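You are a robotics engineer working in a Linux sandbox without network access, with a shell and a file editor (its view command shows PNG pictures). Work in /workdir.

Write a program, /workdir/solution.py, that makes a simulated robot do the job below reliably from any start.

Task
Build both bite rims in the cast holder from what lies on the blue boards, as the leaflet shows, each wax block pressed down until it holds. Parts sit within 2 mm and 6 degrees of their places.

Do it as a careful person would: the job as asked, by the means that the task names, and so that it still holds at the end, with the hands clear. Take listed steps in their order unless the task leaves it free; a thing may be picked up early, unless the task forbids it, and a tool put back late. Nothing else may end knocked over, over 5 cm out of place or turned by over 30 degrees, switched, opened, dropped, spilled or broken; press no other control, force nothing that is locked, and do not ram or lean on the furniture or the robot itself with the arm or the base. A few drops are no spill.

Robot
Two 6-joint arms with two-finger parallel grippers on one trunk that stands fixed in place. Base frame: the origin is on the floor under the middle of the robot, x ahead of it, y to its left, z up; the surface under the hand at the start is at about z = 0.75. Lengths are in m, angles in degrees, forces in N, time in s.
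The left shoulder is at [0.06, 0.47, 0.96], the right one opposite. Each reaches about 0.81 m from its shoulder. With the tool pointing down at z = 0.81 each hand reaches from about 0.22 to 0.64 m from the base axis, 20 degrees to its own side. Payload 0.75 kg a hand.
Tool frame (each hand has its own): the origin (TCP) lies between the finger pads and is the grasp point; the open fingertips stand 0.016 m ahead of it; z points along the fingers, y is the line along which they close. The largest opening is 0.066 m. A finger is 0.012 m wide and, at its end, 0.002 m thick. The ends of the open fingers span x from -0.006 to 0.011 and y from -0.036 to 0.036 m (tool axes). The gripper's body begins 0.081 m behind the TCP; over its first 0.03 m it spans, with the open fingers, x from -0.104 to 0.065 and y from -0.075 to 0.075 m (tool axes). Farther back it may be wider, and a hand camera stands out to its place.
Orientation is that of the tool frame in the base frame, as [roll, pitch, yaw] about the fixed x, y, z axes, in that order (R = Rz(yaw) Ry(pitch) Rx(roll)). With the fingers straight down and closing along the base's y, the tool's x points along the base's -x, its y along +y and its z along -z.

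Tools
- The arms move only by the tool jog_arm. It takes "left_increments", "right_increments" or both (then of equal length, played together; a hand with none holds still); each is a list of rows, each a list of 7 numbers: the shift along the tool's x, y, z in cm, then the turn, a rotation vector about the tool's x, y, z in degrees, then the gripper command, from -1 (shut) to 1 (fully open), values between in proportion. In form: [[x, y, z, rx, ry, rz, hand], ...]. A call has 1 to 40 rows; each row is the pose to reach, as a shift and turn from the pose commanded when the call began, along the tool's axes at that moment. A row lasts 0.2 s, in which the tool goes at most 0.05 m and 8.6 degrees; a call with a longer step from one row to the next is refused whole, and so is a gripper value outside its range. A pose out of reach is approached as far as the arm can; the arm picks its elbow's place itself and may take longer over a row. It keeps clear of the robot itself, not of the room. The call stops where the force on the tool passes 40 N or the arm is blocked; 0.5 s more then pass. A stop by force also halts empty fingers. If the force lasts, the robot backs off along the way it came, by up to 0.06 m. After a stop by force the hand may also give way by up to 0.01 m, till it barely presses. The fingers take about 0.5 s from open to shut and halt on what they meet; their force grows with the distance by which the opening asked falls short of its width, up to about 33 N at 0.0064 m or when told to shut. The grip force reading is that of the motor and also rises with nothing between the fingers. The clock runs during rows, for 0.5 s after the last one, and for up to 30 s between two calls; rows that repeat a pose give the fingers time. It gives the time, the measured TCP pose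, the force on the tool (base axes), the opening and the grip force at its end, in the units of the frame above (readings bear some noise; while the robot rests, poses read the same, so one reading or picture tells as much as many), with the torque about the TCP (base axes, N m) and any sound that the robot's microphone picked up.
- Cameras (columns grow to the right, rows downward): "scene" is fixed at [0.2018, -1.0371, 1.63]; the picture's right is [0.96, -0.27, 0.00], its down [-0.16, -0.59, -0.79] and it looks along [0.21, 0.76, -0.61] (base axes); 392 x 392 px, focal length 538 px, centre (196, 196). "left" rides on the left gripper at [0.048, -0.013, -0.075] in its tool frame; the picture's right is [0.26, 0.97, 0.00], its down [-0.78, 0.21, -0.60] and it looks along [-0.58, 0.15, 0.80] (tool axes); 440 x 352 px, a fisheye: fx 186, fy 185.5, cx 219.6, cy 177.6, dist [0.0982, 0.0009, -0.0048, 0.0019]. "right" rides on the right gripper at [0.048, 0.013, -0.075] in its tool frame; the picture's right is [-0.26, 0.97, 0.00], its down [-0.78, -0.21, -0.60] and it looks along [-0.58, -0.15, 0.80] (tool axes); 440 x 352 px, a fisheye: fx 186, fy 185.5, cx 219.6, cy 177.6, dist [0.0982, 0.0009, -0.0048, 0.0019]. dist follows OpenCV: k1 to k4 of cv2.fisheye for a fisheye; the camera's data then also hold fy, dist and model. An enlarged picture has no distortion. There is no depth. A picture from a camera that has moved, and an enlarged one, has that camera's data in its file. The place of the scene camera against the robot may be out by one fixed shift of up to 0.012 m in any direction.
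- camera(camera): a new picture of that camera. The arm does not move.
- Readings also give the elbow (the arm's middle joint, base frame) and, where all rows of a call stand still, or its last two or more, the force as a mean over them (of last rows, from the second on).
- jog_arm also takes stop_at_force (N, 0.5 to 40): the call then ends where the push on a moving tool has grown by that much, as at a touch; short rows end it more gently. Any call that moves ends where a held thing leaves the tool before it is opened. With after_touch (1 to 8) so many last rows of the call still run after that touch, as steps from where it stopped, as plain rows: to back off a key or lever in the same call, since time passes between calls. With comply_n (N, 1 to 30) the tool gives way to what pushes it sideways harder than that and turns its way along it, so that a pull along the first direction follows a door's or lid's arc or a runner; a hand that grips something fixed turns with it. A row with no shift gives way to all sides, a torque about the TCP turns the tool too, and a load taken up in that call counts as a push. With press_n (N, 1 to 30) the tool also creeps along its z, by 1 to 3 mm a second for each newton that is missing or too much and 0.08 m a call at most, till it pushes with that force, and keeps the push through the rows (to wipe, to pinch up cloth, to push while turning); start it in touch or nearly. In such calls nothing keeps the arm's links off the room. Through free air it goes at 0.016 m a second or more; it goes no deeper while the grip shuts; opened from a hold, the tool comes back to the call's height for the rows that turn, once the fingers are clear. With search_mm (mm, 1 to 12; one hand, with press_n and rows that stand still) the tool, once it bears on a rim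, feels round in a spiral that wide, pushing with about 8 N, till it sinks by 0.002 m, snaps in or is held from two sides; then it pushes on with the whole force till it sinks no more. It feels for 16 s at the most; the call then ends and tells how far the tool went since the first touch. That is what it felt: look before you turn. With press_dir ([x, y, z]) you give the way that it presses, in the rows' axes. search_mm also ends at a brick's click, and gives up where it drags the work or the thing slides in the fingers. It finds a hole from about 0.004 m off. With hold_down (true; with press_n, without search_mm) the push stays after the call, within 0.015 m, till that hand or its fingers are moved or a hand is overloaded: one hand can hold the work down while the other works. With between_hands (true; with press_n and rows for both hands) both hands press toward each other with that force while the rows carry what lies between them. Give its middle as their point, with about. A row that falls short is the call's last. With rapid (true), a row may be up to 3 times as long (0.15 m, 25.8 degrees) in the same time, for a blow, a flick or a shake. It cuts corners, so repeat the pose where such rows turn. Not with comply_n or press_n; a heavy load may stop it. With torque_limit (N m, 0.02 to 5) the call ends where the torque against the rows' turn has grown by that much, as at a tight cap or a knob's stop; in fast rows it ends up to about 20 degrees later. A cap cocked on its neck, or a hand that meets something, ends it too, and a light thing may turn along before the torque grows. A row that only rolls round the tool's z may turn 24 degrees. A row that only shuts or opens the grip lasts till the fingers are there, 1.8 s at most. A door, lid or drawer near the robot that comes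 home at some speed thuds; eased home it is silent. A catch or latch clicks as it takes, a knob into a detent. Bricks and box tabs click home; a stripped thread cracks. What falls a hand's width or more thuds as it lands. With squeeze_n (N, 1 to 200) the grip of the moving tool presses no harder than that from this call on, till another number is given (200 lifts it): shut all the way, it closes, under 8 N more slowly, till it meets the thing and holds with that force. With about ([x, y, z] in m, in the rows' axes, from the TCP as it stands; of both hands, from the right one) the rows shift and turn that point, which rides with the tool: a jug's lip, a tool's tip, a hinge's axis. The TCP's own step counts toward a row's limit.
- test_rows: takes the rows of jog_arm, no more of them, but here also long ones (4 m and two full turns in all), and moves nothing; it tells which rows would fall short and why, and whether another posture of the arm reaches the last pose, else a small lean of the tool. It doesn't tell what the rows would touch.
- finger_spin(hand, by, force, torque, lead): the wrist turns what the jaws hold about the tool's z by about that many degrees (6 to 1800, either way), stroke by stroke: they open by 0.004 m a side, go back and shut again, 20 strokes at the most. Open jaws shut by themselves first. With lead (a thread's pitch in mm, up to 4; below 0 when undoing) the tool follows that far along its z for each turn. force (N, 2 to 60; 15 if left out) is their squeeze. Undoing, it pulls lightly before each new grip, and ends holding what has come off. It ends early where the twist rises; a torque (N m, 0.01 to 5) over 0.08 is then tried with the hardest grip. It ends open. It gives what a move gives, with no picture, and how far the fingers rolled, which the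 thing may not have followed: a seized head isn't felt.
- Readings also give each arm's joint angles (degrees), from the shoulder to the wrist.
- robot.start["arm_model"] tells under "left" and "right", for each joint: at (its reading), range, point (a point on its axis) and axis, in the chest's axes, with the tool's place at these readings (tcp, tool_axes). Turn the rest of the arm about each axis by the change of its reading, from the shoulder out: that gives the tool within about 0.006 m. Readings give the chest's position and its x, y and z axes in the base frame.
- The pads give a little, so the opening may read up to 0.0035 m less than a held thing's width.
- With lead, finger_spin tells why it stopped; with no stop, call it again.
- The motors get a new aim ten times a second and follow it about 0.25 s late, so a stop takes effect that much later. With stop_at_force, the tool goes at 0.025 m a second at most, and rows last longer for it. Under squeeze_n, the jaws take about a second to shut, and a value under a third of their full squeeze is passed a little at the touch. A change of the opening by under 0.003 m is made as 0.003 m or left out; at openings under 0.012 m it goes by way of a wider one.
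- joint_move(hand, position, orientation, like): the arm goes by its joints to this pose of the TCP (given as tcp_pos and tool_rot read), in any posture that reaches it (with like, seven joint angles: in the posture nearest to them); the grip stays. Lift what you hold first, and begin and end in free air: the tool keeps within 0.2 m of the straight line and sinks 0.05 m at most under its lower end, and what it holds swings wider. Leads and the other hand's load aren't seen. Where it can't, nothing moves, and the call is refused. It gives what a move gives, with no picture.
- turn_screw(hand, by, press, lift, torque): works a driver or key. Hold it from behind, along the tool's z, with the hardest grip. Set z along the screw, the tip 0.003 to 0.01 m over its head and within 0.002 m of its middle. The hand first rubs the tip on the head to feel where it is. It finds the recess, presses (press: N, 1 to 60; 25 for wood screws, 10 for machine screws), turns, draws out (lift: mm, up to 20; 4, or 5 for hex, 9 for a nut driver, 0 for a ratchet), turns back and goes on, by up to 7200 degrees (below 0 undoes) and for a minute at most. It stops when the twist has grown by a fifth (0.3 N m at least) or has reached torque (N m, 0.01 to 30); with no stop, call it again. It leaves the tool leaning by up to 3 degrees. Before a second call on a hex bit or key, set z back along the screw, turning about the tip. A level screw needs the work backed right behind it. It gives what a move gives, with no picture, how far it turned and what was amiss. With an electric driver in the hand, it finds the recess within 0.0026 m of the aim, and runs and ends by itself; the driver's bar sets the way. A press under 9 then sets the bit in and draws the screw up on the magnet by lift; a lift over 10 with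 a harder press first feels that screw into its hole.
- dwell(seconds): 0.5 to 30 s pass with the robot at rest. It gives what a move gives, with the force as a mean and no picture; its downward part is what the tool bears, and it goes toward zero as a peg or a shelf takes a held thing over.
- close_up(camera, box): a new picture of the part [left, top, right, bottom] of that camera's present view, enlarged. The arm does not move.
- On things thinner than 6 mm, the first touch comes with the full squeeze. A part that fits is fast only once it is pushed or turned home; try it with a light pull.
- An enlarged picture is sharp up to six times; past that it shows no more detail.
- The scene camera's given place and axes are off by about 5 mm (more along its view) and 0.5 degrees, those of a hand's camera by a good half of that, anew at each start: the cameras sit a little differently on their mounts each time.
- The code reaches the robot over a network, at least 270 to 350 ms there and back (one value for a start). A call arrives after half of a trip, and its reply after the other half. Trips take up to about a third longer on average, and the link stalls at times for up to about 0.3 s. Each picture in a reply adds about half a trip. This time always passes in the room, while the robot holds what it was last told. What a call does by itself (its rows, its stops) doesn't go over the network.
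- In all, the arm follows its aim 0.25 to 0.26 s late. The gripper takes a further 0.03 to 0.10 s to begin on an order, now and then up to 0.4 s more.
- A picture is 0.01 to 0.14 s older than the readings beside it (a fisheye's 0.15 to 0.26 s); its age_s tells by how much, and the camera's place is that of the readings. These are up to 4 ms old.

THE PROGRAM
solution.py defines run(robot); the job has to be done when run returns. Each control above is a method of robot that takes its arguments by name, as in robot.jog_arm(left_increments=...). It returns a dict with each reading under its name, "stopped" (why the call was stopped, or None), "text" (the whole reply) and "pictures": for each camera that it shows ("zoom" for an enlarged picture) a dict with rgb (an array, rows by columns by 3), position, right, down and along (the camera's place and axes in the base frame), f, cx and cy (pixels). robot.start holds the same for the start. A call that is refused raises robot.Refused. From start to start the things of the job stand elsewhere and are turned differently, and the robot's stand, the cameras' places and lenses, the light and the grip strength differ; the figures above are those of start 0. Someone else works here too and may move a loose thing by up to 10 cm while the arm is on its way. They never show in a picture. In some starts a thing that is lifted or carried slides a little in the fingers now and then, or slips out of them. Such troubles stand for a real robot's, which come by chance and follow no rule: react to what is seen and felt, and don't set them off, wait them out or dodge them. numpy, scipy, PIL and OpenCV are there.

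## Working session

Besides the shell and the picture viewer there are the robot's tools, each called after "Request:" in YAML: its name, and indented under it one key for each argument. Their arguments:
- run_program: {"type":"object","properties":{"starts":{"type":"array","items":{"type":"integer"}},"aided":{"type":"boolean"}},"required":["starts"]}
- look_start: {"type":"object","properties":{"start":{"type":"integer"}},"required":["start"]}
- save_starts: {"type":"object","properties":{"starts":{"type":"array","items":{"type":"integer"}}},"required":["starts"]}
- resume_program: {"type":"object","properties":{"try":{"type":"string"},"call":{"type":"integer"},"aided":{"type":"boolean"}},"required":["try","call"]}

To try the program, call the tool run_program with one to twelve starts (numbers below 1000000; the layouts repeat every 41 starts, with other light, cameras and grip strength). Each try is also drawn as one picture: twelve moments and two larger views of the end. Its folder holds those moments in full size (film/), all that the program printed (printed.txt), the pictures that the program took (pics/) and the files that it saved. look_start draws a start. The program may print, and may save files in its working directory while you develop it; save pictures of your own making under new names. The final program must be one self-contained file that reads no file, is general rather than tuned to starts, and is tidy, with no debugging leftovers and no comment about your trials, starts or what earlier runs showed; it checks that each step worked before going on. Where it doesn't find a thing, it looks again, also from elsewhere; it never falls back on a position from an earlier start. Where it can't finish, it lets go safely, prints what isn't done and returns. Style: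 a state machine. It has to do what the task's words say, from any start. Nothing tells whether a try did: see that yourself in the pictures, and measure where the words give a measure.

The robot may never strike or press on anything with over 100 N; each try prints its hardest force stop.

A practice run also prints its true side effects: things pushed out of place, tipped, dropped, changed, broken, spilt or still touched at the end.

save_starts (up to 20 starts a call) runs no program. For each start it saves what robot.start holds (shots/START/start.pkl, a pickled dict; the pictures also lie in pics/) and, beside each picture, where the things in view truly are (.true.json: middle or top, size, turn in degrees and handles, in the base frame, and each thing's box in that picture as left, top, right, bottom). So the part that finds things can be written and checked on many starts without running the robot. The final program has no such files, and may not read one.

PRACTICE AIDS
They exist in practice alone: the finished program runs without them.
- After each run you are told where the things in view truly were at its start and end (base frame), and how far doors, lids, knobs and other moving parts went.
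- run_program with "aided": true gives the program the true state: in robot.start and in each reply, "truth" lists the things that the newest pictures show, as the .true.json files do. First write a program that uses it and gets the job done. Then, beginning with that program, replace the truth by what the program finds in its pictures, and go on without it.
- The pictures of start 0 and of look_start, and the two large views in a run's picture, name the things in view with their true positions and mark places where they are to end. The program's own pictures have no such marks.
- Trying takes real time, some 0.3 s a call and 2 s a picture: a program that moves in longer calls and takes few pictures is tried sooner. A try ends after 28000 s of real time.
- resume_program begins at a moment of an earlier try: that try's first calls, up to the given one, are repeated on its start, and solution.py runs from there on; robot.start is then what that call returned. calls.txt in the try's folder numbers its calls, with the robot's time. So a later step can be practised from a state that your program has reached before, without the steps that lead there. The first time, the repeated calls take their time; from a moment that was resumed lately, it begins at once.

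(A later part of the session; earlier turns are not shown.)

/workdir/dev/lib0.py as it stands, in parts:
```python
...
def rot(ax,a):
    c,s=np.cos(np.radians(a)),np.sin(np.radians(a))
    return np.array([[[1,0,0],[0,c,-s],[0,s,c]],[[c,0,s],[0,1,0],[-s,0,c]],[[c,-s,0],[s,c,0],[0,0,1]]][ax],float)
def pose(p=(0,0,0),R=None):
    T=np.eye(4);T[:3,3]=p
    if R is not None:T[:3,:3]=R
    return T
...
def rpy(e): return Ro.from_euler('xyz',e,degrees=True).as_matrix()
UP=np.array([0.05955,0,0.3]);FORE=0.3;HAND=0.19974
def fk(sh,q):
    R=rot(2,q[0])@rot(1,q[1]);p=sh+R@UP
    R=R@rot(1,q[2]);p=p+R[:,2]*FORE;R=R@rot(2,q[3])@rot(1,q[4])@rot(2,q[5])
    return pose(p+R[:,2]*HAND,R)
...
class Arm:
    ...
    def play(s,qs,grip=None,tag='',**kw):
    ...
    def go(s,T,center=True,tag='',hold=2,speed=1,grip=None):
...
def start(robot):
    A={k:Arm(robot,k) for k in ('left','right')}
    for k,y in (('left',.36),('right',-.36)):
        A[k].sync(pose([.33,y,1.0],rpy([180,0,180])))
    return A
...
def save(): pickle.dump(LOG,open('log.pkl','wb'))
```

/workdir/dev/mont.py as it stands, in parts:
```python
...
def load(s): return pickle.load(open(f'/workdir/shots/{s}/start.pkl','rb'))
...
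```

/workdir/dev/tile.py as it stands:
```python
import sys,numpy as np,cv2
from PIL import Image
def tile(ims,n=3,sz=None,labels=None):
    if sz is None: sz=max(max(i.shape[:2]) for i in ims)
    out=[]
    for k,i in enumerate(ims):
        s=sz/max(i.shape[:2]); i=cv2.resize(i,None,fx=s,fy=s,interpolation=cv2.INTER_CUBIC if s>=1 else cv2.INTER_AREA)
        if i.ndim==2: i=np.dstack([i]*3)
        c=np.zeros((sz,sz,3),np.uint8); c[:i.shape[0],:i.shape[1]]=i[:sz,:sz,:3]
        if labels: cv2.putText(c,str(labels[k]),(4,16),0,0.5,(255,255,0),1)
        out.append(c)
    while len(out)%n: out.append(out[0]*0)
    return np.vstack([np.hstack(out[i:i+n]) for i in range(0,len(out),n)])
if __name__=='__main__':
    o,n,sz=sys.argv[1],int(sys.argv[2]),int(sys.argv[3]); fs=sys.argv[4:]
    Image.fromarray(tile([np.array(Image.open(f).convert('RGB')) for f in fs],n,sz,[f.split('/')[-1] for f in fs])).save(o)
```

```bash
cd /workdir; ls -la --time-style=full-iso runs/006*/ | grep -E "pkl|calls|solution"; python3 - <<'E'
import sys; sys.path.insert(0,'dev')
from lib0 import *
from tile import tile
from PIL import Image
np.set_printoptions(precision=2,suppress=True,linewidth=200)
for s in (8,16):
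    L=pickle.load(open(f'runs/006_start{s}/log.pkl','rb'))
    print('real jog',sum(l['real'] for l in L if l['kind']=='jog'),'pics',np.mean([l['real'] for l in L if l['kind']=='pic']))
    out=[]
    for l in L:
        if l['kind']=='jog' and 'goal' in l:
            sh=np.array([.06,.47 if l['side']=='left' else -.47,.96])
            e=np.linalg.norm(l['T'][:3,3]-fk(sh,l['goal'])[:3,3])*1000
            out.append(f"{l['tag'][0]}{e:.1f}")
    print(' '.join(out))
    if s==8: Image.fromarray(tile([l['pic']['rgb'] for l in L if l['kind']=='pic'][:16],4,440)).save('view/a.png')
print([l for l in L if l['kind']=='pic'][0]['truth'][:2])
E
```

```text
-rw-r--r-- 1 agent agent     2198 1970-01-01 00:00:00.000000000 +0000 calls.txt
-rw-r--r-- 1 agent agent 15158641 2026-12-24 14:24:47.116043195 +0000 log.pkl
-rw-r--r-- 1 agent agent     5427 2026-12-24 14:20:18.978925576 +0000 solution.py
-rw-r--r-- 1 agent agent     2179 1970-01-01 00:00:00.000000000 +0000 calls.txt
-rw-r--r-- 1 agent agent 15154467 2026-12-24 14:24:27.676043916 +0000 log.pkl
-rw-r--r-- 1 agent agent     5427 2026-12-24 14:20:16.195227794 +0000 solution.py
real jog 206.59212112426758 pics 1.4062197634152003
b3.1 f0.6 f0.5 f0.2 s2.7 b1.4 f1.5 f1.1 f1.0 s2.4 b1.7 f2.2 f2.2 f2.0 s3.8 b3.1 f2.1 f2.7 f1.6 s4.3 b2.0 f1.2 f1.4 f1.2 s2.0 b1.7 f0.7 f2.0 f0.5 s3.6 b3.2 f2.8 f2.9 f3.0 s5.6 b2.6 b2.2 f1.5 f1.3 f1.5 s3.7 b1.0 f2.2 f1.4 f1.2 s5.4 b1.6 f1.3 f2.2 f1.6 s5.1 b3.9 f1.3 f1.8 f1.6 s3.6 b3.3 f1.6 f2.3 f2.4 s1.3 b2.2 f0.7 f1.5 f3.1 s1.1 b1.8 f1.3 f2.0 f3.0 s2.5 b1.7
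real jog 219.92400741577148 pics 1.4510447127478463
b3.7 f0.6 f1.1 f0.9 s1.9 b4.5 f3.8 f3.8 f4.1 s2.2 b2.2 f1.7 f1.1 f1.1 s1.5 b0.9 f0.9 f0.8 f1.9 s2.0 b3.8 f1.0 f0.7 f0.6 s1.3 b1.2 f1.6 f2.4 f2.4 s3.8 b1.9 f1.3 f0.9 f0.6 s1.3 b2.3 b3.3 f3.9 f2.6 f0.5 s2.6 b4.5 f2.6 f2.4 f2.3 s4.3 b3.1 f2.7 f2.3 f1.6 s3.5 b1.2 f3.0 f5.1 f0.8 s2.9 b5.0 f2.3 f2.3 f0.3 s2.4 b1.6 f0.9 f1.0 f1.4 s1.3 b1.5 f1.4 f2.2 f2.4 s3.7 b2.4
[{'name': 'twin cast holder', 'centre': [0.443, 0.008, 0.758], 'size': [0.176, 0.086, 0.016], 'yaw': -77.0, 'tilt': 0, 'foot_top_z': [0.75, 0.766]}, {'name': 'mint upper jaw cast', 'centre': [0.385, 0.248, 0.769], 'size': [0.058, 0.057, 0.023], 'yaw': -73.0, 'tilt': 0, 'foot_top_z': [0.758, 0.781]}]
```

View /workdir/view/a.png

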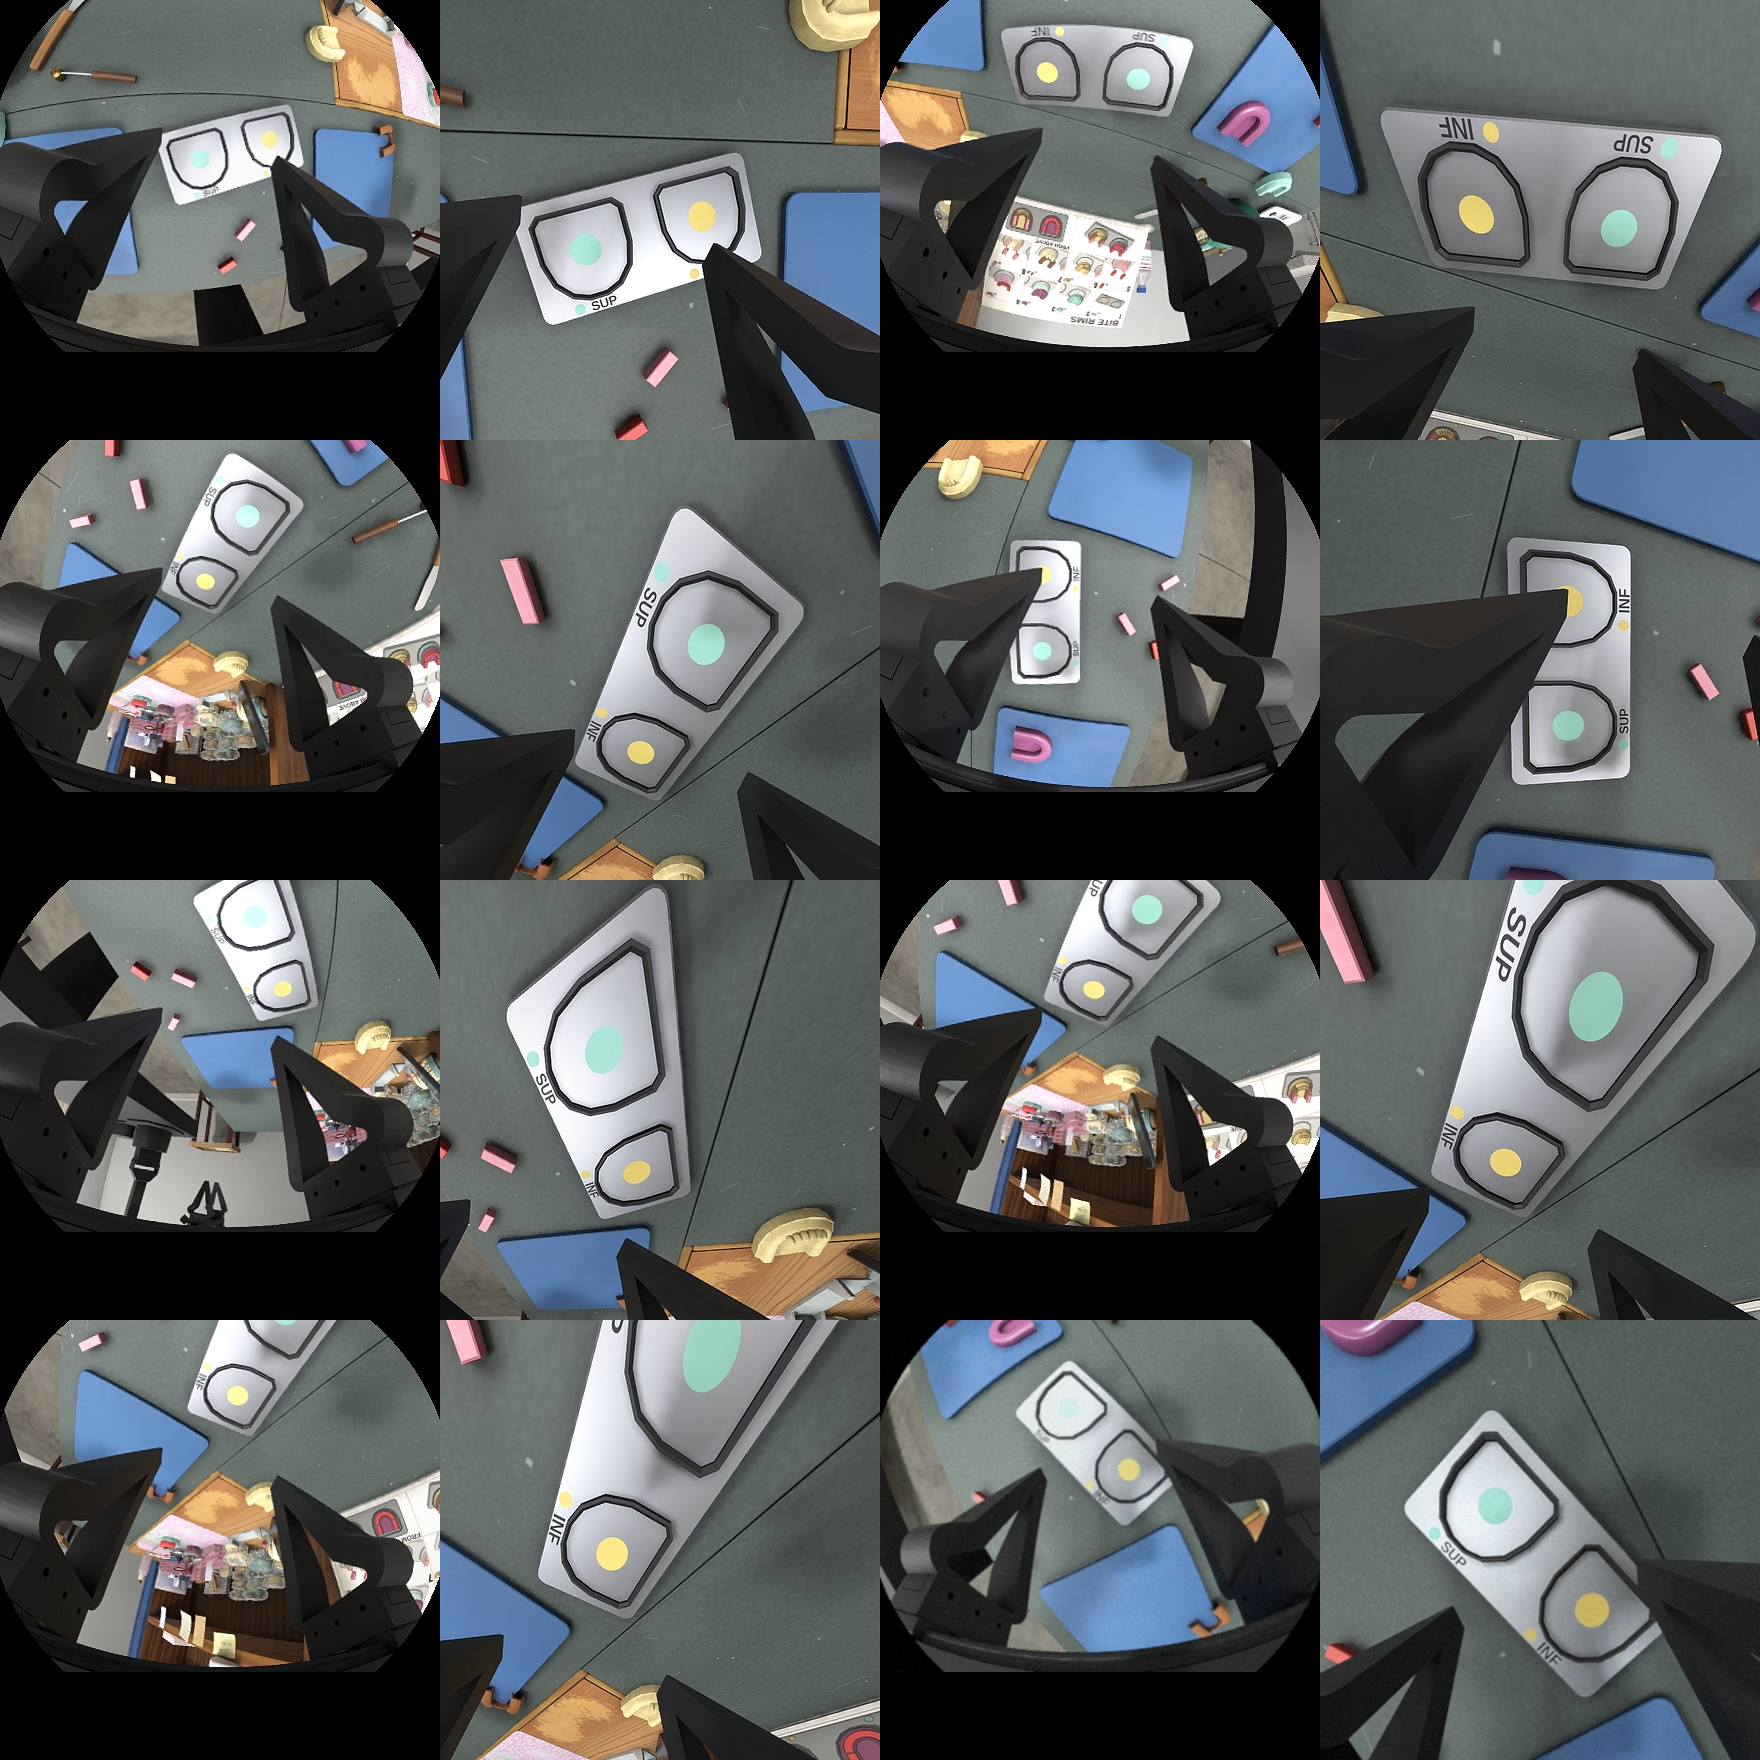

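```bash
cd /workdir; cat > dev/fitj.py <<'E'
import sys; sys.path.insert(0,'dev')
from lib0 import *
np.set_printoptions(precision=3,suppress=True,linewidth=200)
def jac(sh,q):
    T=fk(sh,q);J=np.zeros((6,6))
    for j in range(6):
        d=q.copy();d[j]+=1e-3;U=fk(sh,d)
        J[:3,j]=(U[:3,3]-T[:3,3])/np.radians(1e-3);J[3:,j]=Ro.from_matrix(U[:3,:3]@T[:3,:3].T).as_rotvec()/np.radians(1e-3)
    return J
def grav(sh,q):
    # generalized gravity features: dz/dq of 4 points
    def zs(q):
        R=rot(2,q[0])@rot(1,q[1]);e=R@UP;R2=R@rot(1,q[2]);T=fk(sh,q)
        return np.array([e[2],R2[2,2]*.3,T[2,2]*.1,T[2,0]*.1])
    return np.array([(zs(q+1e-3*np.eye(6)[j])-zs(q))/np.radians(1e-3) for j in range(6)])
if __name__=='__main__':
  for s in (8,16):
    L=pickle.load(open(f'runs/006_start{s}/log.pkl','rb'))
    for side in ('left','right'):
        sh=np.array([.06,.47 if side=='left' else -.47,.96])
        E=[];TAU=[];G=[];S=[];tags=[]
        for l in L:
            if l['kind']=='jog' and l['side']==side:
                r=l['r'];w=np.r_[r[side+'_contact_force'],r[side+'_moment']]
                E.append(l['qs'][-1]-l['q']);TAU.append(jac(sh,l['q']).T@w);G.append(grav(sh,l['q']));S.append(np.sign(l['q']-l['q0'])*(abs(l['q']-l['q0'])>3));tags.append(l['tag'])
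        E,TAU,G,S=map(np.array,(E,TAU,G,S));big=np.array([t=='big' for t in tags]);big[-1]=False
        print(s,side)
        for j in range(6):
            cols={0:[],1:[0,1,2],2:[1,2],3:[2,3],4:[2,3],5:[3]}[j]
            A=np.c_[TAU[:,j],G[:,j][:,cols],np.ones(len(E))];c=np.linalg.lstsq(A,E[:,j],rcond=None)[0]
            sag=A[:,1:]@c[1:]
            print('  J',j,'kp %.0f'%(-57.3/c[0]),c[1:],'res %.3f'%(A@c-E[:,j]).std(),'db',np.round(((E[:,j]-sag)*S[:,j])[big],2),'tau',np.round((TAU[:,j]*S[:,j])[big],1))
E
python3 dev/fitj.py
```

```text
8 left
  J 0 kp 7429 [0.023] res 0.093 db [0.05 0.   0.13 0.   0.   0.24 0.  ] tau [-0.6  0.   0.1  0.  -0.  -0.7  0. ]
  J 1 kp -829 [ 3.722  4.292 10.35   1.186] res 0.375 db [0.81 0.66 0.77 1.06 0.57 0.   1.18] tau [ 0.2  1.9  1.9 -0.7  1.8  0.   2.4]
  J 2 kp 1234 [2.702 3.149 0.361] res 0.254 db [ 0.15 -0.    0.4   0.66  0.13  0.64  0.62] tau [-3.3 -4.7 -4.4 -3.8 -4.8 -4.9 -5. ]
  J 3 kp 235 [ 3.666 -0.126 -0.035] res 0.157 db [0.21 0.05 0.43 0.07 0.06 0.25 0.  ] tau [-0.4  0.3 -0.2  0.2  0.1 -0.1 -0. ]
  J 4 kp -49895 [-1.048  0.385 -0.048] res 0.216 db [ 0.35 -0.18  0.26  0.32 -0.02  0.44  0.22] tau [-2.3  3.5  3.6  3.1  3.8  3.8  4.4]
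  J 5 kp 64 [275.289  -0.043] res 0.157 db [ 0.39  0.27  0.36  0.17  0.11  0.13 -0.  ] tau [-0.1 -0.   0.1 -0.1  0.   0.1  0. ]
8 right
  J 0 kp 10023 [-0.012] res 0.090 db [0.13 0.   0.   0.08 0.   0.   0.22 0.11] tau [ 0.7  0.  -0.   2.3 -0.  -0.   0.9  1.4]
  J 1 kp -1287 [  4.569 -27.829 -13.849  -8.681] res 0.373 db [1.05 0.5  0.68 0.   0.82 1.16 0.95 0.64] tau [ 0.7  2.3 -0.3  0.  -0.5  1.7 -0.  -0.9]
  J 2 kp 1769 [3.337 2.925 0.623] res 0.279 db [ 0.5  -0.21  0.55 -0.01  0.05  0.87  0.78  0.32] tau [-4.2 -5.9 -1.  -5.7 -4.7 -5.3 -5.2 -4.4]
  J 3 kp 322 [-0.385  1.61   0.011] res 0.140 db [0.05 0.   0.06 0.04 0.15 0.08 0.3  0.14] tau [-0.4  0.   0.  -0.1  0.1 -0.5 -0.1  0.2]
  J 4 kp 1649 [ 3.881 -0.346 -0.036] res 0.216 db [ 0.18 -0.28  0.   -0.12 -0.06  0.27  0.37 -0.08] tau [-2.9  4.7  0.   5.4  3.9  4.9  3.8  3.1]
  J 5 kp 67 [ 1.79  -0.007] res 0.162 db [ 0.33  0.3   0.09  0.34  0.05 -0.15  0.08 -0.1 ] tau [-0.1 -0.1 -0.1 -0.1 -0.1  0.  -0.1  0. ]
16 left
  J 0 kp 1929 [0.001] res 0.104 db [-0.04 -0.06  0.06  0.    0.03  0.22  0.    0.19  0.04] tau [0.3 0.8 0.3 0.  0.6 0.1 0.  0.3 1.6]
  J 1 kp -682 [ 3.098 26.784 31.053  7.809] res 0.439 db [0.7  0.   0.46 0.38 0.78 0.   0.   0.   0.77] tau [-2.9  0.  -0.  -0.6  2.6  0.   0.   0.  -0.2]
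  J 2 kp 903 [-20.941  -0.792  -6.474] res 0.422 db [-0.02  0.    0.32  0.26  0.37 -0.01 -0.    1.25  0.75] tau [ 2.9 -0.  -4.9 -3.5 -5.2 -3.8 -0.  -5.3 -4.3]
  J 3 kp 353 [1.714 0.331 0.003] res 0.136 db [-0.12  0.06 -0.22 -0.04 -0.08  0.24 -0.12  0.13  0.02] tau [-0.1 -0.1 -0.   0.  -0.   0.1 -0.  -0.1  0.1]
  J 4 kp -1633 [-10.01    0.132  -0.285] res 0.327 db [ 0.    1.25  0.34  0.2   0.11 -0.05 -0.    0.77  0.54] tau [0.  5.6 3.8 2.7 4.  3.7 0.  4.4 3.1]
  J 5 kp 52 [16.866  0.009] res 0.185 db [ 0.34  0.    0.16  0.4   0.36 -0.12  0.46  0.26 -0.11] tau [-0.1 -0.  -0.1 -0.1 -0.  -0.1 -0.   0.   0.1]
16 right
  J 0 kp 890 [0.015] res 0.108 db [-0.15  0.14  0.    0.   -0.1   0.22  0.14] tau [-0.4 -1.3 -0.  -0.   1.1 -1.9 -1.4]
  J 1 kp -3019 [ 2.879 -8.677  7.497 -2.899] res 0.374 db [1.   1.02 0.89 0.88 0.6  0.63 0.6 ] tau [ 0.8  0.7 -1.7  2.1 -0.3  2.  -0.8]
  J 2 kp 6177 [ 1.926 -1.848  0.054] res 0.409 db [ 0.88  0.17  0.    0.79 -0.14  0.02  0.52] tau [-2.9 -5.1  0.  -3.9 -4.5 -4.8 -3.8]
  J 3 kp 14636 [ 3.25  -0.017 -0.001] res 0.133 db [-0.15  0.    0.   -0.06  0.23  0.23 -0.1 ] tau [-0.   0.  -0.   0.   0.  -0.2  0.1]
  J 4 kp 1945 [ 0.122  0.294 -0.062] res 0.284 db [-0.46  0.   -0.29  0.4  -0.16  0.1   0.27] tau [-2.8  0.   0.5  3.7  3.6  3.8  2.6]
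  J 5 kp 35 [-78.636   0.   ] res 0.148 db [0.51 0.   0.16 0.12 0.05 0.08 0.46] tau [-0.   0.  -0.  -0.   0.1 -0.  -0.1]
```

```bash
cd /workdir; python3 - <<'E'
import sys; sys.path.insert(0,'dev')
from lib0 import *
np.set_printoptions(precision=2,suppress=True,linewidth=200,sign=' ',floatmode='fixed')
L=pickle.load(open(f'runs/006_start16/log.pkl','rb'))
n=0
for l in L:
    if l['kind']=='jog' and l['side']=='left':
        n+=1
        if n>30:break
        r=l['r']
        if l['tag']=='big' and 'goal' in l: print('Q',l['goal'])
        pk=l['qs'][-2] if len(l['qs'])>1 else l['qs'][-1]
        print(l['tag'][:3],'want',np.clip(l.get('goal',l['q0'])-l['q0'],-9,9),'got',np.clip(l['q']-l['q0'],-9,9),'peak e',pk-l['q'])
E
```

```text
Q [-47.95  53.00  42.72   5.35  76.72 144.57]
big want [-9.00  9.00 -9.00  5.20 -0.83  9.00] got [-9.00  9.00 -9.00  5.54 -0.95  9.00] peak e [ 0.04 -0.79 -0.19 -0.09 -0.18  0.35]
cen want [ 0.00  0.00  0.00  0.00  0.00  0.00] got [ 0.03  0.02  0.05 -0.37  0.41  0.20] peak e [ 0.23 -1.53  0.21  0.04 -0.29 -0.01]
fix want [ 0.23 -0.20  0.61  0.04 -0.29 -0.01] got [ 0.17  0.00  0.23  0.07  0.06 -0.17] peak e [ 0.28 -2.25  0.44 -0.03 -0.65  0.16]
fix want [ 0.06 -0.20  0.39 -0.03 -0.35  0.16] got [ 0.01 -0.21  0.54 -0.03 -0.48  0.09] peak e [ 0.27 -2.04 -0.11 -0.00 -0.16  0.22]
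fix want [ 0.05  0.00 -0.16 -0.00  0.14  0.07] got [ 0.01  0.02 -0.07 -0.00  0.05  0.01] peak e [ 0.26 -1.34 -0.94  0.00  0.38  0.21]
sma want [ 0.72  0.90 -1.98 -0.11  0.99  0.84] got [ 0.96  1.14 -2.75 -0.48  1.66  0.99] peak e [-0.02 -0.85 -0.08  0.12 -0.37 -0.00]
Q [-50.26  52.30  44.33   7.75  71.54 146.45]
big want [-3.22 -1.86  4.28  2.87 -6.76  0.95] got [-3.50 -0.73  2.71  3.02 -5.71  1.07] peak e [ 0.06 -3.20  1.62  0.10 -1.35  0.03]
cen want [ 0.00  0.00  0.00  0.00  0.00  0.00] got [ 0.19 -0.20  0.95 -0.14 -0.85 -0.07] peak e [ 0.09 -2.28  0.22 -0.01 -0.21 -0.06]
fix want [ 0.09 -0.93  0.62 -0.01 -0.21 -0.06] got [ 0.22 -0.32  0.05 -0.02 -0.09  0.06] peak e [ 0.10 -2.68  0.62  0.01 -0.41 -0.26]
fix want [-0.12 -0.61  0.57  0.01 -0.11 -0.11] got [-0.24 -0.01 -0.01 -0.18  0.15 -0.07] peak e [-0.11 -2.67  0.64  0.19 -0.57 -0.19]
fix want [ 0.11 -0.60  0.59  0.19 -0.27 -0.04] got [ 0.27 -0.22  0.47  0.02 -0.01  0.22] peak e [ 0.06 -2.45  0.17  0.42 -0.56 -0.26]
sma want [ 0.11  0.11 -0.62  0.10 -0.04  0.05] got [ 0.21  0.10 -1.04  0.05  0.39  0.21] peak e [ 0.12 -0.63 -0.43  0.30 -0.73 -0.01]
big want [ 0.00  0.00  0.00  0.00  0.00  0.00] got [ 4.12 -9.00  9.00 -9.00 -9.00 -9.00] peak e [-0.04 -1.81 -0.63  0.56  0.11  4.86]
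Q [ -44.66   34.58   73.17  -12.64   50.62 -149.52]
big want [ 1.12 -4.59  7.24 -4.55 -5.29 -9.00] got [ 1.21 -4.55  7.51 -4.80 -5.45 -9.00] peak e [ 0.13 -2.05 -0.22  0.01 -0.14 -0.39]
cen want [ 0.00  0.00  0.00  0.00  0.00  0.00] got [-0.04 -0.01 -0.02  0.13 -0.03 -0.12] peak e [-0.06 -1.31 -0.65  0.12  0.18 -0.11]
fix want [-0.06 -0.03 -0.25  0.12  0.18 -0.11] got [-0.01 -0.06  0.00  0.08  0.14 -0.08] peak e [-0.26 -1.25 -1.10  0.29  0.34 -0.19]
fix want [-0.04  0.03 -0.25  0.04  0.04 -0.04] got [ 0.00  0.03 -0.12  0.02 -0.02  0.07] peak e [-0.26 -1.28 -0.98  0.02  0.37 -0.10]
fix want [-0.04 -0.00 -0.13  0.02  0.07 -0.10] got [-0.11 -0.03  0.05  0.05 -0.05 -0.13] peak e [-0.15 -1.25 -1.03 -0.02  0.41 -0.12]
sma want [-0.20 -0.23  0.03  0.11  0.10 -0.32] got [-0.16 -0.42  0.54  0.15 -0.30 -0.32] peak e [-0.26 -1.81 -0.90  0.21  0.70 -0.15]
Q [ -50.24   49.34   45.46   -9.03   78.01 -128.10]
big want [-5.35  9.00 -9.00  3.44  9.00  9.00] got [-5.54  9.00 -9.00  3.81  9.00  9.00] peak e [-0.03 -0.63 -0.57 -0.12 -0.06  0.37]
cen want [ 0.00  0.00  0.00  0.00  0.00  0.00] got [-0.00 -0.04  0.04 -0.14  0.02  0.03] peak e [ 0.19 -1.31 -0.16 -0.23 -0.38  0.19]
fix want [ 0.19 -0.00  0.24 -0.23 -0.38  0.19] got [ 0.10  0.05  0.05 -0.01  0.08  0.22] peak e [ 0.31 -1.35  0.24 -0.47 -0.75  0.13]
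fix want [ 0.09 -0.05  0.19 -0.22 -0.45 -0.02] got [ 0.04 -0.11  0.38 -0.19 -0.53  0.12] peak e [ 0.27 -1.96 -0.14 -0.28 -0.23 -0.14]
fix want [ 0.05  0.06 -0.19 -0.03  0.07 -0.14] got [ 0.16  0.32 -0.90  0.10  0.63 -0.15] peak e [ 0.11 -0.84 -0.14 -0.13 -0.26 -0.14]
sma want [-0.37  0.99 -1.22 -0.08  0.07 -0.37] got [-0.39  0.88 -1.42  0.05  0.17 -0.57] peak e [-0.20 -0.48 -0.66 -0.37  0.20  0.06]
big want [ 0.00  0.00  0.00  0.00  0.00  0.00] got [-4.79 -1.30  7.13  9.00 -9.00  9.00] peak e [-0.10 -2.15 -0.44 -0.18  0.17 -5.45]
Q [-56.03  48.83  51.17  13.53  68.30 129.93]
big want [-0.72 -0.35  0.70  2.97 -1.12  9.00] got [-0.88 -0.30  1.31  3.28 -1.66  9.00] peak e [-0.06 -2.10 -0.56 -0.06  0.25  0.47]
cen want [ 0.00  0.00  0.00  0.00  0.00  0.00] got [-0.02 -0.01 -0.03 -0.09  0.26  0.32] peak e [ 0.18 -1.37 -0.97 -0.22  0.29 -0.00]
fix want [ 0.18 -0.04 -0.57 -0.22  0.29 -0.00] got [ 0.30 -0.05 -0.64 -0.33  0.38 -0.11] peak e [ 0.10 -1.31 -0.79 -0.14  0.21  0.11]
fix want [-0.12  0.02  0.06  0.11 -0.09  0.11] got [-0.12 -0.02  0.08 -0.14 -0.06  0.31] peak e [-0.22 -1.29  0.04  0.49 -0.34 -0.05]
```

```bash
cd /workdir; python3 - <<'E'
import sys; sys.path.insert(0,'dev')
from lib0 import *
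np.set_printoptions(precision=3,suppress=True,linewidth=200,sign=' ',floatmode='fixed')
for s in (8,16):
  L=pickle.load(open(f'runs/006_start{s}/log.pkl','rb'))
  st=pickle.load(open(f'shots/{s}/start.pkl','rb'))
  for side in ('left','right'):
    D=[];EL=[]
    sh=np.array(st['arm_model'][side]['point'][1])+st['chest position']
    for l in L:
        if l['kind']=='jog' and l['side']==side:
            r=l['r'];q=np.delete(r[side+'_joint angles'],2)*([-1,1,1,-1,1,-1] if side=='left' else 1)
            D.append(q-l['q']);EL.append(1000*(sh+rot(2,l['q'][0])@rot(1,l['q'][1])@UP-r[side+'_elbow']))
    print(s,side,sh,np.mean(D,0),np.std(D,0),np.mean(EL,0),np.std(EL,0))
L=pickle.load(open(f'runs/006_start16/log.pkl','rb'))
k=0
for l in L:
    if l['kind']=='jog' and l['side']=='left':
        k+=1
        if 6<=k<=12: r=l['r'];print(l['tag'],len(l['qs']),r['clock'],l['qs'][-1],r['left_joint angles'],r['left_contact_force'],r['left_moment'],[x for x in r['text'].split('\n') if not x.startswith(('left_','right_','ch','cl','left j'))])
E
```

```text
8 left [ 0.060  0.470  0.960] [-0.003 -0.009  0.011  0.002  0.015  0.039] [ 0.028  0.054  0.096  0.063  0.088  0.051] [-0.147 -0.029 -0.249] [ 0.354  0.346  0.388]
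8 right [ 0.060 -0.470  0.960] [ 0.010 -0.019  0.045 -0.001 -0.047 -0.025] [ 0.033  0.047  0.102  0.083  0.103  0.061] [-0.030 -0.010 -0.166] [ 0.327  0.258  0.359]
16 left [ 0.060  0.470  0.960] [ 0.009  0.013  0.034  0.014 -0.071  0.040] [ 0.024  0.058  0.096  0.053  0.077  0.058] [ 0.145  0.053 -0.209] [ 0.323  0.326  0.347]
16 right [ 0.060 -0.470  0.960] [-0.006  0.018 -0.001 -0.011 -0.029 -0.051] [ 0.036  0.050  0.100  0.063  0.087  0.067] [ 0.201 -0.017 -0.150] [ 0.335  0.321  0.353]
small 4 20.2 [-47.282  52.588  40.422   5.244  77.634 145.346] [47.0, 54.2, 0.0, 40.1, -4.9, 78.2, -145.5] [9.1, -10.2, 0.6] [0.18, 0.28, 0.0] []
big 4 21.8 [-50.485  50.226  44.384   8.002  71.242 146.598] [50.5, 53.3, 0.0, 43.0, -7.9, 72.4, -146.7] [19.2, -23.6, -0.9] [0.14, 0.33, 0.06] []
center 1 22.8 [-50.265  50.946  43.934   7.752  71.542 146.448] [50.3, 53.3, 0.0, 43.7, -7.8, 71.7, -146.6] [17.4, -21.9, -1.8] [0.33, 0.13, 0.03] []
fix 4 25.3 [-50.265  50.946  43.934   7.752  71.542 146.448] [50.1, 52.9, 0.0, 43.9, -7.7, 71.5, -146.6] [7.4, -8.1, -2.8] [-0.23, -0.08, -0.01] []
fix 4 27.1 [-50.265  50.946  43.934   7.752  71.542 146.448] [50.4, 52.8, 0.0, 43.9, -7.6, 71.6, -146.4] [2.6, -3.1, -2.5] [-0.15, 0.0, 0.01] []
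fix 4 28.7 [-50.265  50.946  43.934   7.752  71.542 146.448] [50.1, 52.7, 0.0, 44.2, -7.6, 71.8, -146.7] [-7.3, 8.4, -4.2] [-0.35, -0.12, -0.05] []
small 4 30.4 [-50.003  51.426  43.195   7.685  71.761 146.756] [49.9, 52.7, 0.0, 43.4, -7.7, 72.0, -146.9] [-6.8, 9.4, -2.6] [-0.31, -0.16, -0.1] []
```

```bash
cd /workdir; cat > dev/exp3.py <<'E'
def run(robot):
  try:
    A=start(robot)
    side='left' if robot.start['left_tcp_pos'][0]>0.31 else 'right'
    a=A[side];sg=-1 if side=='left' else 1
    for q3 in (75,45):
        q=np.array([sg*35,90-q3+5,q3,5,70,sg*-140 if q3==45 else 20.])
        a.go(q,tag='big');a.play([q+a.sag(q)]*3,tag='c')
        st=np.array([.12,.3,.22,.15,.15,.15]);c=q+a.sag(q)
        for d in [1]*7+[-1]*14+[1]*14+[-1]*7:
            c=c+d*st;a.play([c],tag='stair')
        for k in range(3): a.play([c],tag='creep')
        for amp in (1.5,2.5):
          for sgn in (1,-1):
            a.play([c+sgn*a.db*4]*3,tag='off')
            a.play([c+a.db*amp*(1-k/10)*(-1)**k*-sgn for k in range(10)]+[c],tag='dither%.1f'%amp)
  finally: save()
E
cat dev/lib0.py dev/exp3.py > solution.py; python3 -c "
import pickle
for s in range(20): print(s,pickle.load(open(f'shots/{s}/start.pkl','rb'))['left_tcp_pos'][0],end='; ')"
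```

```text
0 0.3321; 1 0.302; 2 0.4155; 3 0.3335; 4 0.3414; 5 0.2659; 6 0.3725; 7 0.3733; 8 0.3889; 9 0.3624; 10 0.339; 11 0.4458; 12 0.3196; 13 0.3464; 14 0.378; 15 0.3597; 16 0.4341; 17 0.3494; 18 0.4027; 19 0.2619; 
```

Request:
run_program:
  starts: [0,1,3]

```text
start 0: the program crashed; ended at 58 s after 51 calls; force stops 0; side effects: none; picture: runs/007_start0/film.png
truly, at the start (base frame, m): twin cast holder middle [0.395, -0.041, 0.758], turned 169.0 degrees; mint upper jaw cast middle [0.518, 0.297, 0.766], turned 4.0 degrees; upper baseplate middle [0.404, 0.167, 0.763], turned 33.0 degrees; yellow lower jaw cast middle [0.458, -0.357, 0.774], turned 17.0 degrees; lower baseplate middle [0.329, -0.312, 0.763], turned -84.0 degrees; curved wax block middle [0.545, -0.027, 0.756], turned -147.0 degrees; straight red wax block middle [0.513, 0.185, 0.764], turned -16.0 degrees; straight red wax block middle [0.516, -0.102, 0.756], turned -15.0 degrees; straight pink wax block middle [0.648, -0.227, 0.756], turned -6.0 degrees; straight pink wax block middle [0.382, -0.33, 0.764], turned 44.0 degrees; right bite rim board middle [0.412, -0.271, 0.754], turned -93.0 degrees; left bite rim board middle [0.421, 0.174, 0.754], turned -86.0 degrees; yellow note middle [0.742, -0.432, 1.027], turned -90.0 degrees; white plastic dish middle [0.755, -0.414, 1.067], turned -90.0 degrees; brass flame snuffer middle [0.577, 0.092, 0.756], turned -100.0 degrees; black phone middle [0.763, -0.28, 0.829], turned -46.0 degrees
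truly, at the end (base frame, m): twin cast holder middle [0.395, -0.041, 0.758], turned 169.0 degrees; mint upper jaw cast middle [0.518, 0.297, 0.766], turned 4.0 degrees; upper baseplate middle [0.404, 0.167, 0.763], turned 33.0 degrees; yellow lower jaw cast middle [0.458, -0.357, 0.774], turned 17.0 degrees; lower baseplate middle [0.329, -0.312, 0.763], turned -84.0 degrees; curved wax block middle [0.545, -0.027, 0.756], turned -147.0 degrees; straight red wax block middle [0.513, 0.185, 0.764], turned -16.0 degrees; straight red wax block middle [0.516, -0.102, 0.756], turned -15.0 degrees; straight pink wax block middle [0.648, -0.227, 0.756], turned -6.0 degrees; straight pink wax block middle [0.382, -0.33, 0.764], turned 44.0 degrees; left bite rim board middle [0.421, 0.174, 0.754], turned -86.0 degrees; green mixing bowl middle [0.63, 0.26, 0.788], turned -90.0 degrees; brass flame snuffer middle [0.577, 0.092, 0.756], turned -100.0 degrees; right bite rim board middle [0.412, -0.271, 0.754], turned -93.0 degrees; plaster mixing spatula middle [0.683, 0.141, 0.755], turned -28.0 degrees; articulator upper arm middle [0.751, 0.31, 0.804], turned to -0.0 degrees (shut 0.0, open 115.0)
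truly, parts that move: articulator upper arm turns from 0 (shut) to 115 (open) degrees: -0 at the start, -0 to -0 on the way, -0 at the end
Traceback (most recent call last):
  File "solution.py", line 99, in run
    a.play([c+a.db*amp*(1-k/10)*(-1)**k*-sgn for k in range(10)]+[c],tag='dither%.1f'%amp)
    ~~~~~~^^^^^^^^^^^^^^^^^^^^^^^^^^^^^^^^^^^^^^^^^^^^^^^^^^^^^^^^^^^^^^^^^^^^^^^^^^^^^^^^
  File "solution.py", line 47, in play
    t=time.time();q0=s.q;r=s.robot.jog_arm(**{s.side+'_increments':rows},**kw)
                           ~~~~~~~~~~~~~~~^^^^^^^^^^^^^^^^^^^^^^^^^^^^^^^^^^^^
Refused: row 1 steps farther than a row can; nothing moved

start 1: the program crashed; ended at 59 s after 51 calls; force stops 0; side effects: none; picture: runs/007_start1/film.png
truly, at the start (base frame, m): twin cast holder middle [0.524, 0.006, 0.758], turned 148.0 degrees; mint upper jaw cast middle [0.362, 0.286, 0.769], turned 99.0 degrees; upper baseplate middle [0.362, 0.404, 0.755], turned 12.0 degrees; yellow lower jaw cast middle [0.369, -0.26, 0.774], turned 21.0 degrees; lower baseplate middle [0.487, -0.303, 0.763], turned -118.0 degrees; curved wax block middle [0.475, 0.155, 0.762], turned 41.0 degrees; straight red wax block middle [0.445, 0.402, 0.756], turned 80.0 degrees; straight red wax block middle [0.31, 0.006, 0.756], turned 178.0 degrees; straight pink wax block middle [0.495, -0.105, 0.756], turned -80.0 degrees; straight pink wax block middle [0.374, 0.126, 0.756], turned 68.0 degrees; right bite rim board middle [0.409, -0.238, 0.754], turned -91.0 degrees; left bite rim board middle [0.406, 0.257, 0.754], turned -88.0 degrees; brass flame snuffer middle [0.577, 0.192, 0.756], turned -100.0 degrees
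truly, at the end (base frame, m): twin cast holder middle [0.524, 0.006, 0.758], turned 148.0 degrees; mint upper jaw cast middle [0.362, 0.286, 0.769], turned 99.0 degrees; upper baseplate middle [0.362, 0.404, 0.755], turned 12.0 degrees; yellow lower jaw cast middle [0.369, -0.26, 0.774], turned 21.0 degrees; lower baseplate middle [0.487, -0.303, 0.763], turned -118.0 degrees; curved wax block middle [0.475, 0.155, 0.762], turned 41.0 degrees; straight red wax block middle [0.445, 0.402, 0.756], turned 80.0 degrees; straight red wax block middle [0.31, 0.006, 0.756], turned 178.0 degrees; straight pink wax block middle [0.495, -0.105, 0.756], turned -80.0 degrees; straight pink wax block middle [0.374, 0.126, 0.756], turned 68.0 degrees; right bite rim board middle [0.409, -0.238, 0.754], turned -91.0 degrees; left bite rim board middle [0.406, 0.257, 0.754], turned -88.0 degrees; yellow note middle [0.742, -0.332, 1.027], turned -90.0 degrees; black phone middle [0.763, -0.18, 0.829], turned -46.0 degrees; white plastic dish middle [0.755, -0.314, 1.067], turned -90.0 degrees; kitchen scale tare button middle [0.594, 0.475, 0.769], slid to -0.0 (shut 0.0, open 0.002)
truly, parts that move: kitchen scale tare button slides from 0 (shut) to 2 (open) mm: -0 at the start, -0 to -0 on the way, -0 at the end
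Traceback (most recent call last):
  File "solution.py", line 99, in run
    a.play([c+a.db*amp*(1-k/10)*(-1)**k*-sgn for k in range(10)]+[c],tag='dither%.1f'%amp)
    ~~~~~~^^^^^^^^^^^^^^^^^^^^^^^^^^^^^^^^^^^^^^^^^^^^^^^^^^^^^^^^^^^^^^^^^^^^^^^^^^^^^^^^
  File "solution.py", line 47, in play
    t=time.time();q0=s.q;r=s.robot.jog_arm(**{s.side+'_increments':rows},**kw)
                           ~~~~~~~~~~~~~~~^^^^^^^^^^^^^^^^^^^^^^^^^^^^^^^^^^^^
Refused: row 1 steps farther than a row can; nothing moved

start 3: the program crashed; ended at 60 s after 51 calls; force stops 0; side effects: none; picture: runs/007_start3/film.png
truly, at the start (base frame, m): twin cast holder middle [0.522, -0.046, 0.758], turned -93.0 degrees; mint upper jaw cast middle [0.496, 0.319, 0.767], turned 54.0 degrees; upper baseplate middle [0.373, 0.392, 0.755], turned 63.0 degrees; yellow lower jaw cast middle [0.55, -0.271, 0.766], turned -134.0 degrees; lower baseplate middle [0.36, -0.342, 0.763], turned -10.0 degrees; curved wax block middle [0.425, -0.024, 0.756], turned -166.0 degrees; straight red wax block middle [0.41, 0.036, 0.756], turned 162.0 degrees; straight red wax block middle [0.337, 0.034, 0.756], turned 115.0 degrees; straight pink wax block middle [0.415, -0.084, 0.756], turned 127.0 degrees; straight pink wax block middle [0.358, -0.067, 0.756], turned -9.0 degrees; left bite rim board middle [0.396, 0.211, 0.754], turned -91.0 degrees; right bite rim board middle [0.411, -0.272, 0.754], turned -90.0 degrees; brass flame snuffer middle [0.577, 0.142, 0.756], turned -100.0 degrees; plaster mixing spatula middle [0.683, 0.191, 0.755], turned -28.0 degrees; green mixing bowl middle [0.63, 0.31, 0.788], turned -90.0 degrees
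truly, at the end (base frame, m): twin cast holder middle [0.522, -0.046, 0.758], turned -93.0 degrees; mint upper jaw cast middle [0.496, 0.319, 0.767], turned 54.0 degrees; upper baseplate middle [0.373, 0.392, 0.755], turned 63.0 degrees; yellow lower jaw cast middle [0.55, -0.271, 0.766], turned -134.0 degrees; lower baseplate middle [0.36, -0.342, 0.763], turned -10.0 degrees; curved wax block middle [0.425, -0.024, 0.756], turned -166.0 degrees; straight red wax block middle [0.41, 0.036, 0.756], turned 162.0 degrees; straight red wax block middle [0.337, 0.034, 0.756], turned 115.0 degrees; straight pink wax block middle [0.415, -0.084, 0.756], turned 127.0 degrees; straight pink wax block middle [0.358, -0.067, 0.756], turned -9.0 degrees; left bite rim board middle [0.396, 0.211, 0.754], turned -91.0 degrees; brass flame snuffer middle [0.577, 0.142, 0.756], turned -100.0 degrees; green mixing bowl middle [0.63, 0.31, 0.788], turned -90.0 degrees; right bite rim board middle [0.411, -0.272, 0.754], turned -90.0 degrees; plaster mixing spatula middle [0.683, 0.191, 0.755], turned -28.0 degrees; kitchen scale tare button middle [0.594, 0.425, 0.769], slid to -0.0 (shut 0.0, open 0.002)
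truly, parts that move: kitchen scale tare button slides from 0 (shut) to 2 (open) mm: -0 at the start, -0 to -0 on the way, -0 at the end; top bench drawer unit drawer slides from 0 (shut) to 495 (open) mm: 0 at the start, 0 to 0 on the way, 0 at the end
Traceback (most recent call last):
  File "solution.py", line 99, in run
    a.play([c+a.db*amp*(1-k/10)*(-1)**k*-sgn for k in range(10)]+[c],tag='dither%.1f'%amp)
    ~~~~~~^^^^^^^^^^^^^^^^^^^^^^^^^^^^^^^^^^^^^^^^^^^^^^^^^^^^^^^^^^^^^^^^^^^^^^^^^^^^^^^^
  File "solution.py", line 47, in play
    t=time.time();q0=s.q;r=s.robot.jog_arm(**{s.side+'_increments':rows},**kw)
                           ~~~~~~~~~~~~~~~^^^^^^^^^^^^^^^^^^^^^^^^^^^^^^^^^^^^
Refused: row 1 steps farther than a row can; nothing moved
```

```bash
cd /workdir; ls -la --time-style=full-iso runs/007*/ | grep -E "pkl|solution"; python3 -c "import matplotlib" 
```

```text
-rw-r--r--  1 agent agent  105686 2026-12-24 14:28:52.546065321 +0000 log.pkl
-rw-r--r--  1 agent agent    5276 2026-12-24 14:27:35.050409168 +0000 solution.py
-rw-r--r--  1 agent agent  105859 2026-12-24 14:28:47.900980481 +0000 log.pkl
-rw-r--r--  1 agent agent    5276 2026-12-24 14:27:28.838397524 +0000 solution.py
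-rw-r--r--  1 agent agent  105963 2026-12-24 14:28:52.704901394 +0000 log.pkl
-rw-r--r--  1 agent agent    5276 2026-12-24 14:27:32.834123441 +0000 solution.pyTraceback (most recent call last):
  File "<string>", line 1, in <module>
    import matplotlib
ModuleNotFoundError: No module named 'matplotlib'
```

```bash
cd /workdir; cat > dev/plot.py <<'E'
import numpy as np,cv2
from PIL import Image
COL=[(220,0,0),(0,150,0),(0,0,220),(200,120,0),(150,0,150),(0,150,150),(90,90,90)]
def plot(series,title='',W=480,H=320,lines=True):
    im=np.full((H,W,3),255,np.uint8)
    X=np.concatenate([s[0] for s in series]);Y=np.concatenate([s[1] for s in series])
    x0,x1,y0,y1=X.min(),X.max()+1e-9,Y.min(),Y.max()+1e-9
    f=lambda x,y:(int(45+(x-x0)/(x1-x0)*(W-55)),int(H-22-(y-y0)/(y1-y0)*(H-45)))
    def ticks(a,b):
        st=10**np.floor(np.log10((b-a)/3));st*=[1,2,5][int(np.searchsorted([8,16],(b-a)/st))];return np.arange(np.ceil(a/st)*st,b,st)
    for t in ticks(x0,x1): cv2.line(im,f(t,y0),f(t,y1),(225,225,225));cv2.putText(im,'%g'%round(t,4),(f(t,y0)[0]-10,H-5),0,.35,(0,0,0))
    for t in ticks(y0,y1): cv2.line(im,f(x0,t),f(x1,t),(225,225,225));cv2.putText(im,'%g'%round(t,4),(2,f(x0,t)[1]+4),0,.35,(0,0,0))
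    for k,s in enumerate(series):
        P=[f(x,y) for x,y in zip(*s[:2])]
        if lines: cv2.polylines(im,[np.array(P)],False,COL[k%7],1,cv2.LINE_AA)
        for p in P: cv2.circle(im,p,2,COL[k%7],-1)
    cv2.putText(im,title,(50,14),0,.45,(0,0,0));return im
def grid(ims,n,out='/workdir/view/a.png'):
    ims=list(ims)
    while len(ims)%n: ims.append(ims[0]*0+255)
    Image.fromarray(np.vstack([np.hstack(ims[i:i+n]) for i in range(0,len(ims),n)])).save(out)
E
cat >> dev/lib0.py <<'E'
def qfit(sh,side,r):
    from scipy.optimize import least_squares
    T=pose(r[side+'_tcp_pos'],rpy(r[side+'_tool_rot']));qj=np.delete(r[side+'_joint angles'],2)*([-1,1,1,-1,1,-1] if side=='left' else 1)
    def f(q):
        U=fk(sh,q)
        return np.r_[(U[:3,3]-T[:3,3])/7e-5,Ro.from_matrix(U[:3,:3].T@T[:3,:3]).as_rotvec(degrees=True)/.06,(q-qj)/.03,(sh+rot(2,q[0])@rot(1,q[1])@UP-r[side+'_elbow'])/1e-4]
    return least_squares(f,qj).x
E
python3 - <<'E'
import sys; sys.path.insert(0,'dev')
from lib0 import *
from plot import *
S=[[] for j in range(6)]
for s in (0,1,3):
    L=[l for l in pickle.load(open(f'runs/007_start{s}/log.pkl','rb')) if l['tag'] in('stair','creep','c')]
    side=L[0]['side'];sh=np.array([.06,.47 if side=='left' else -.47,.96])
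    C=np.array([l['qs'][-1] for l in L]);Q=np.array([qfit(sh,side,l['r']) for l in L])
    for j in range(6): S[j].append((C[:,j]-C[0,j],Q[:,j]-C[0,j]))
grid([plot(S[j],'J%d  q vs cmd'%j) for j in range(6)],3)
E
```

```text
(no output)
```

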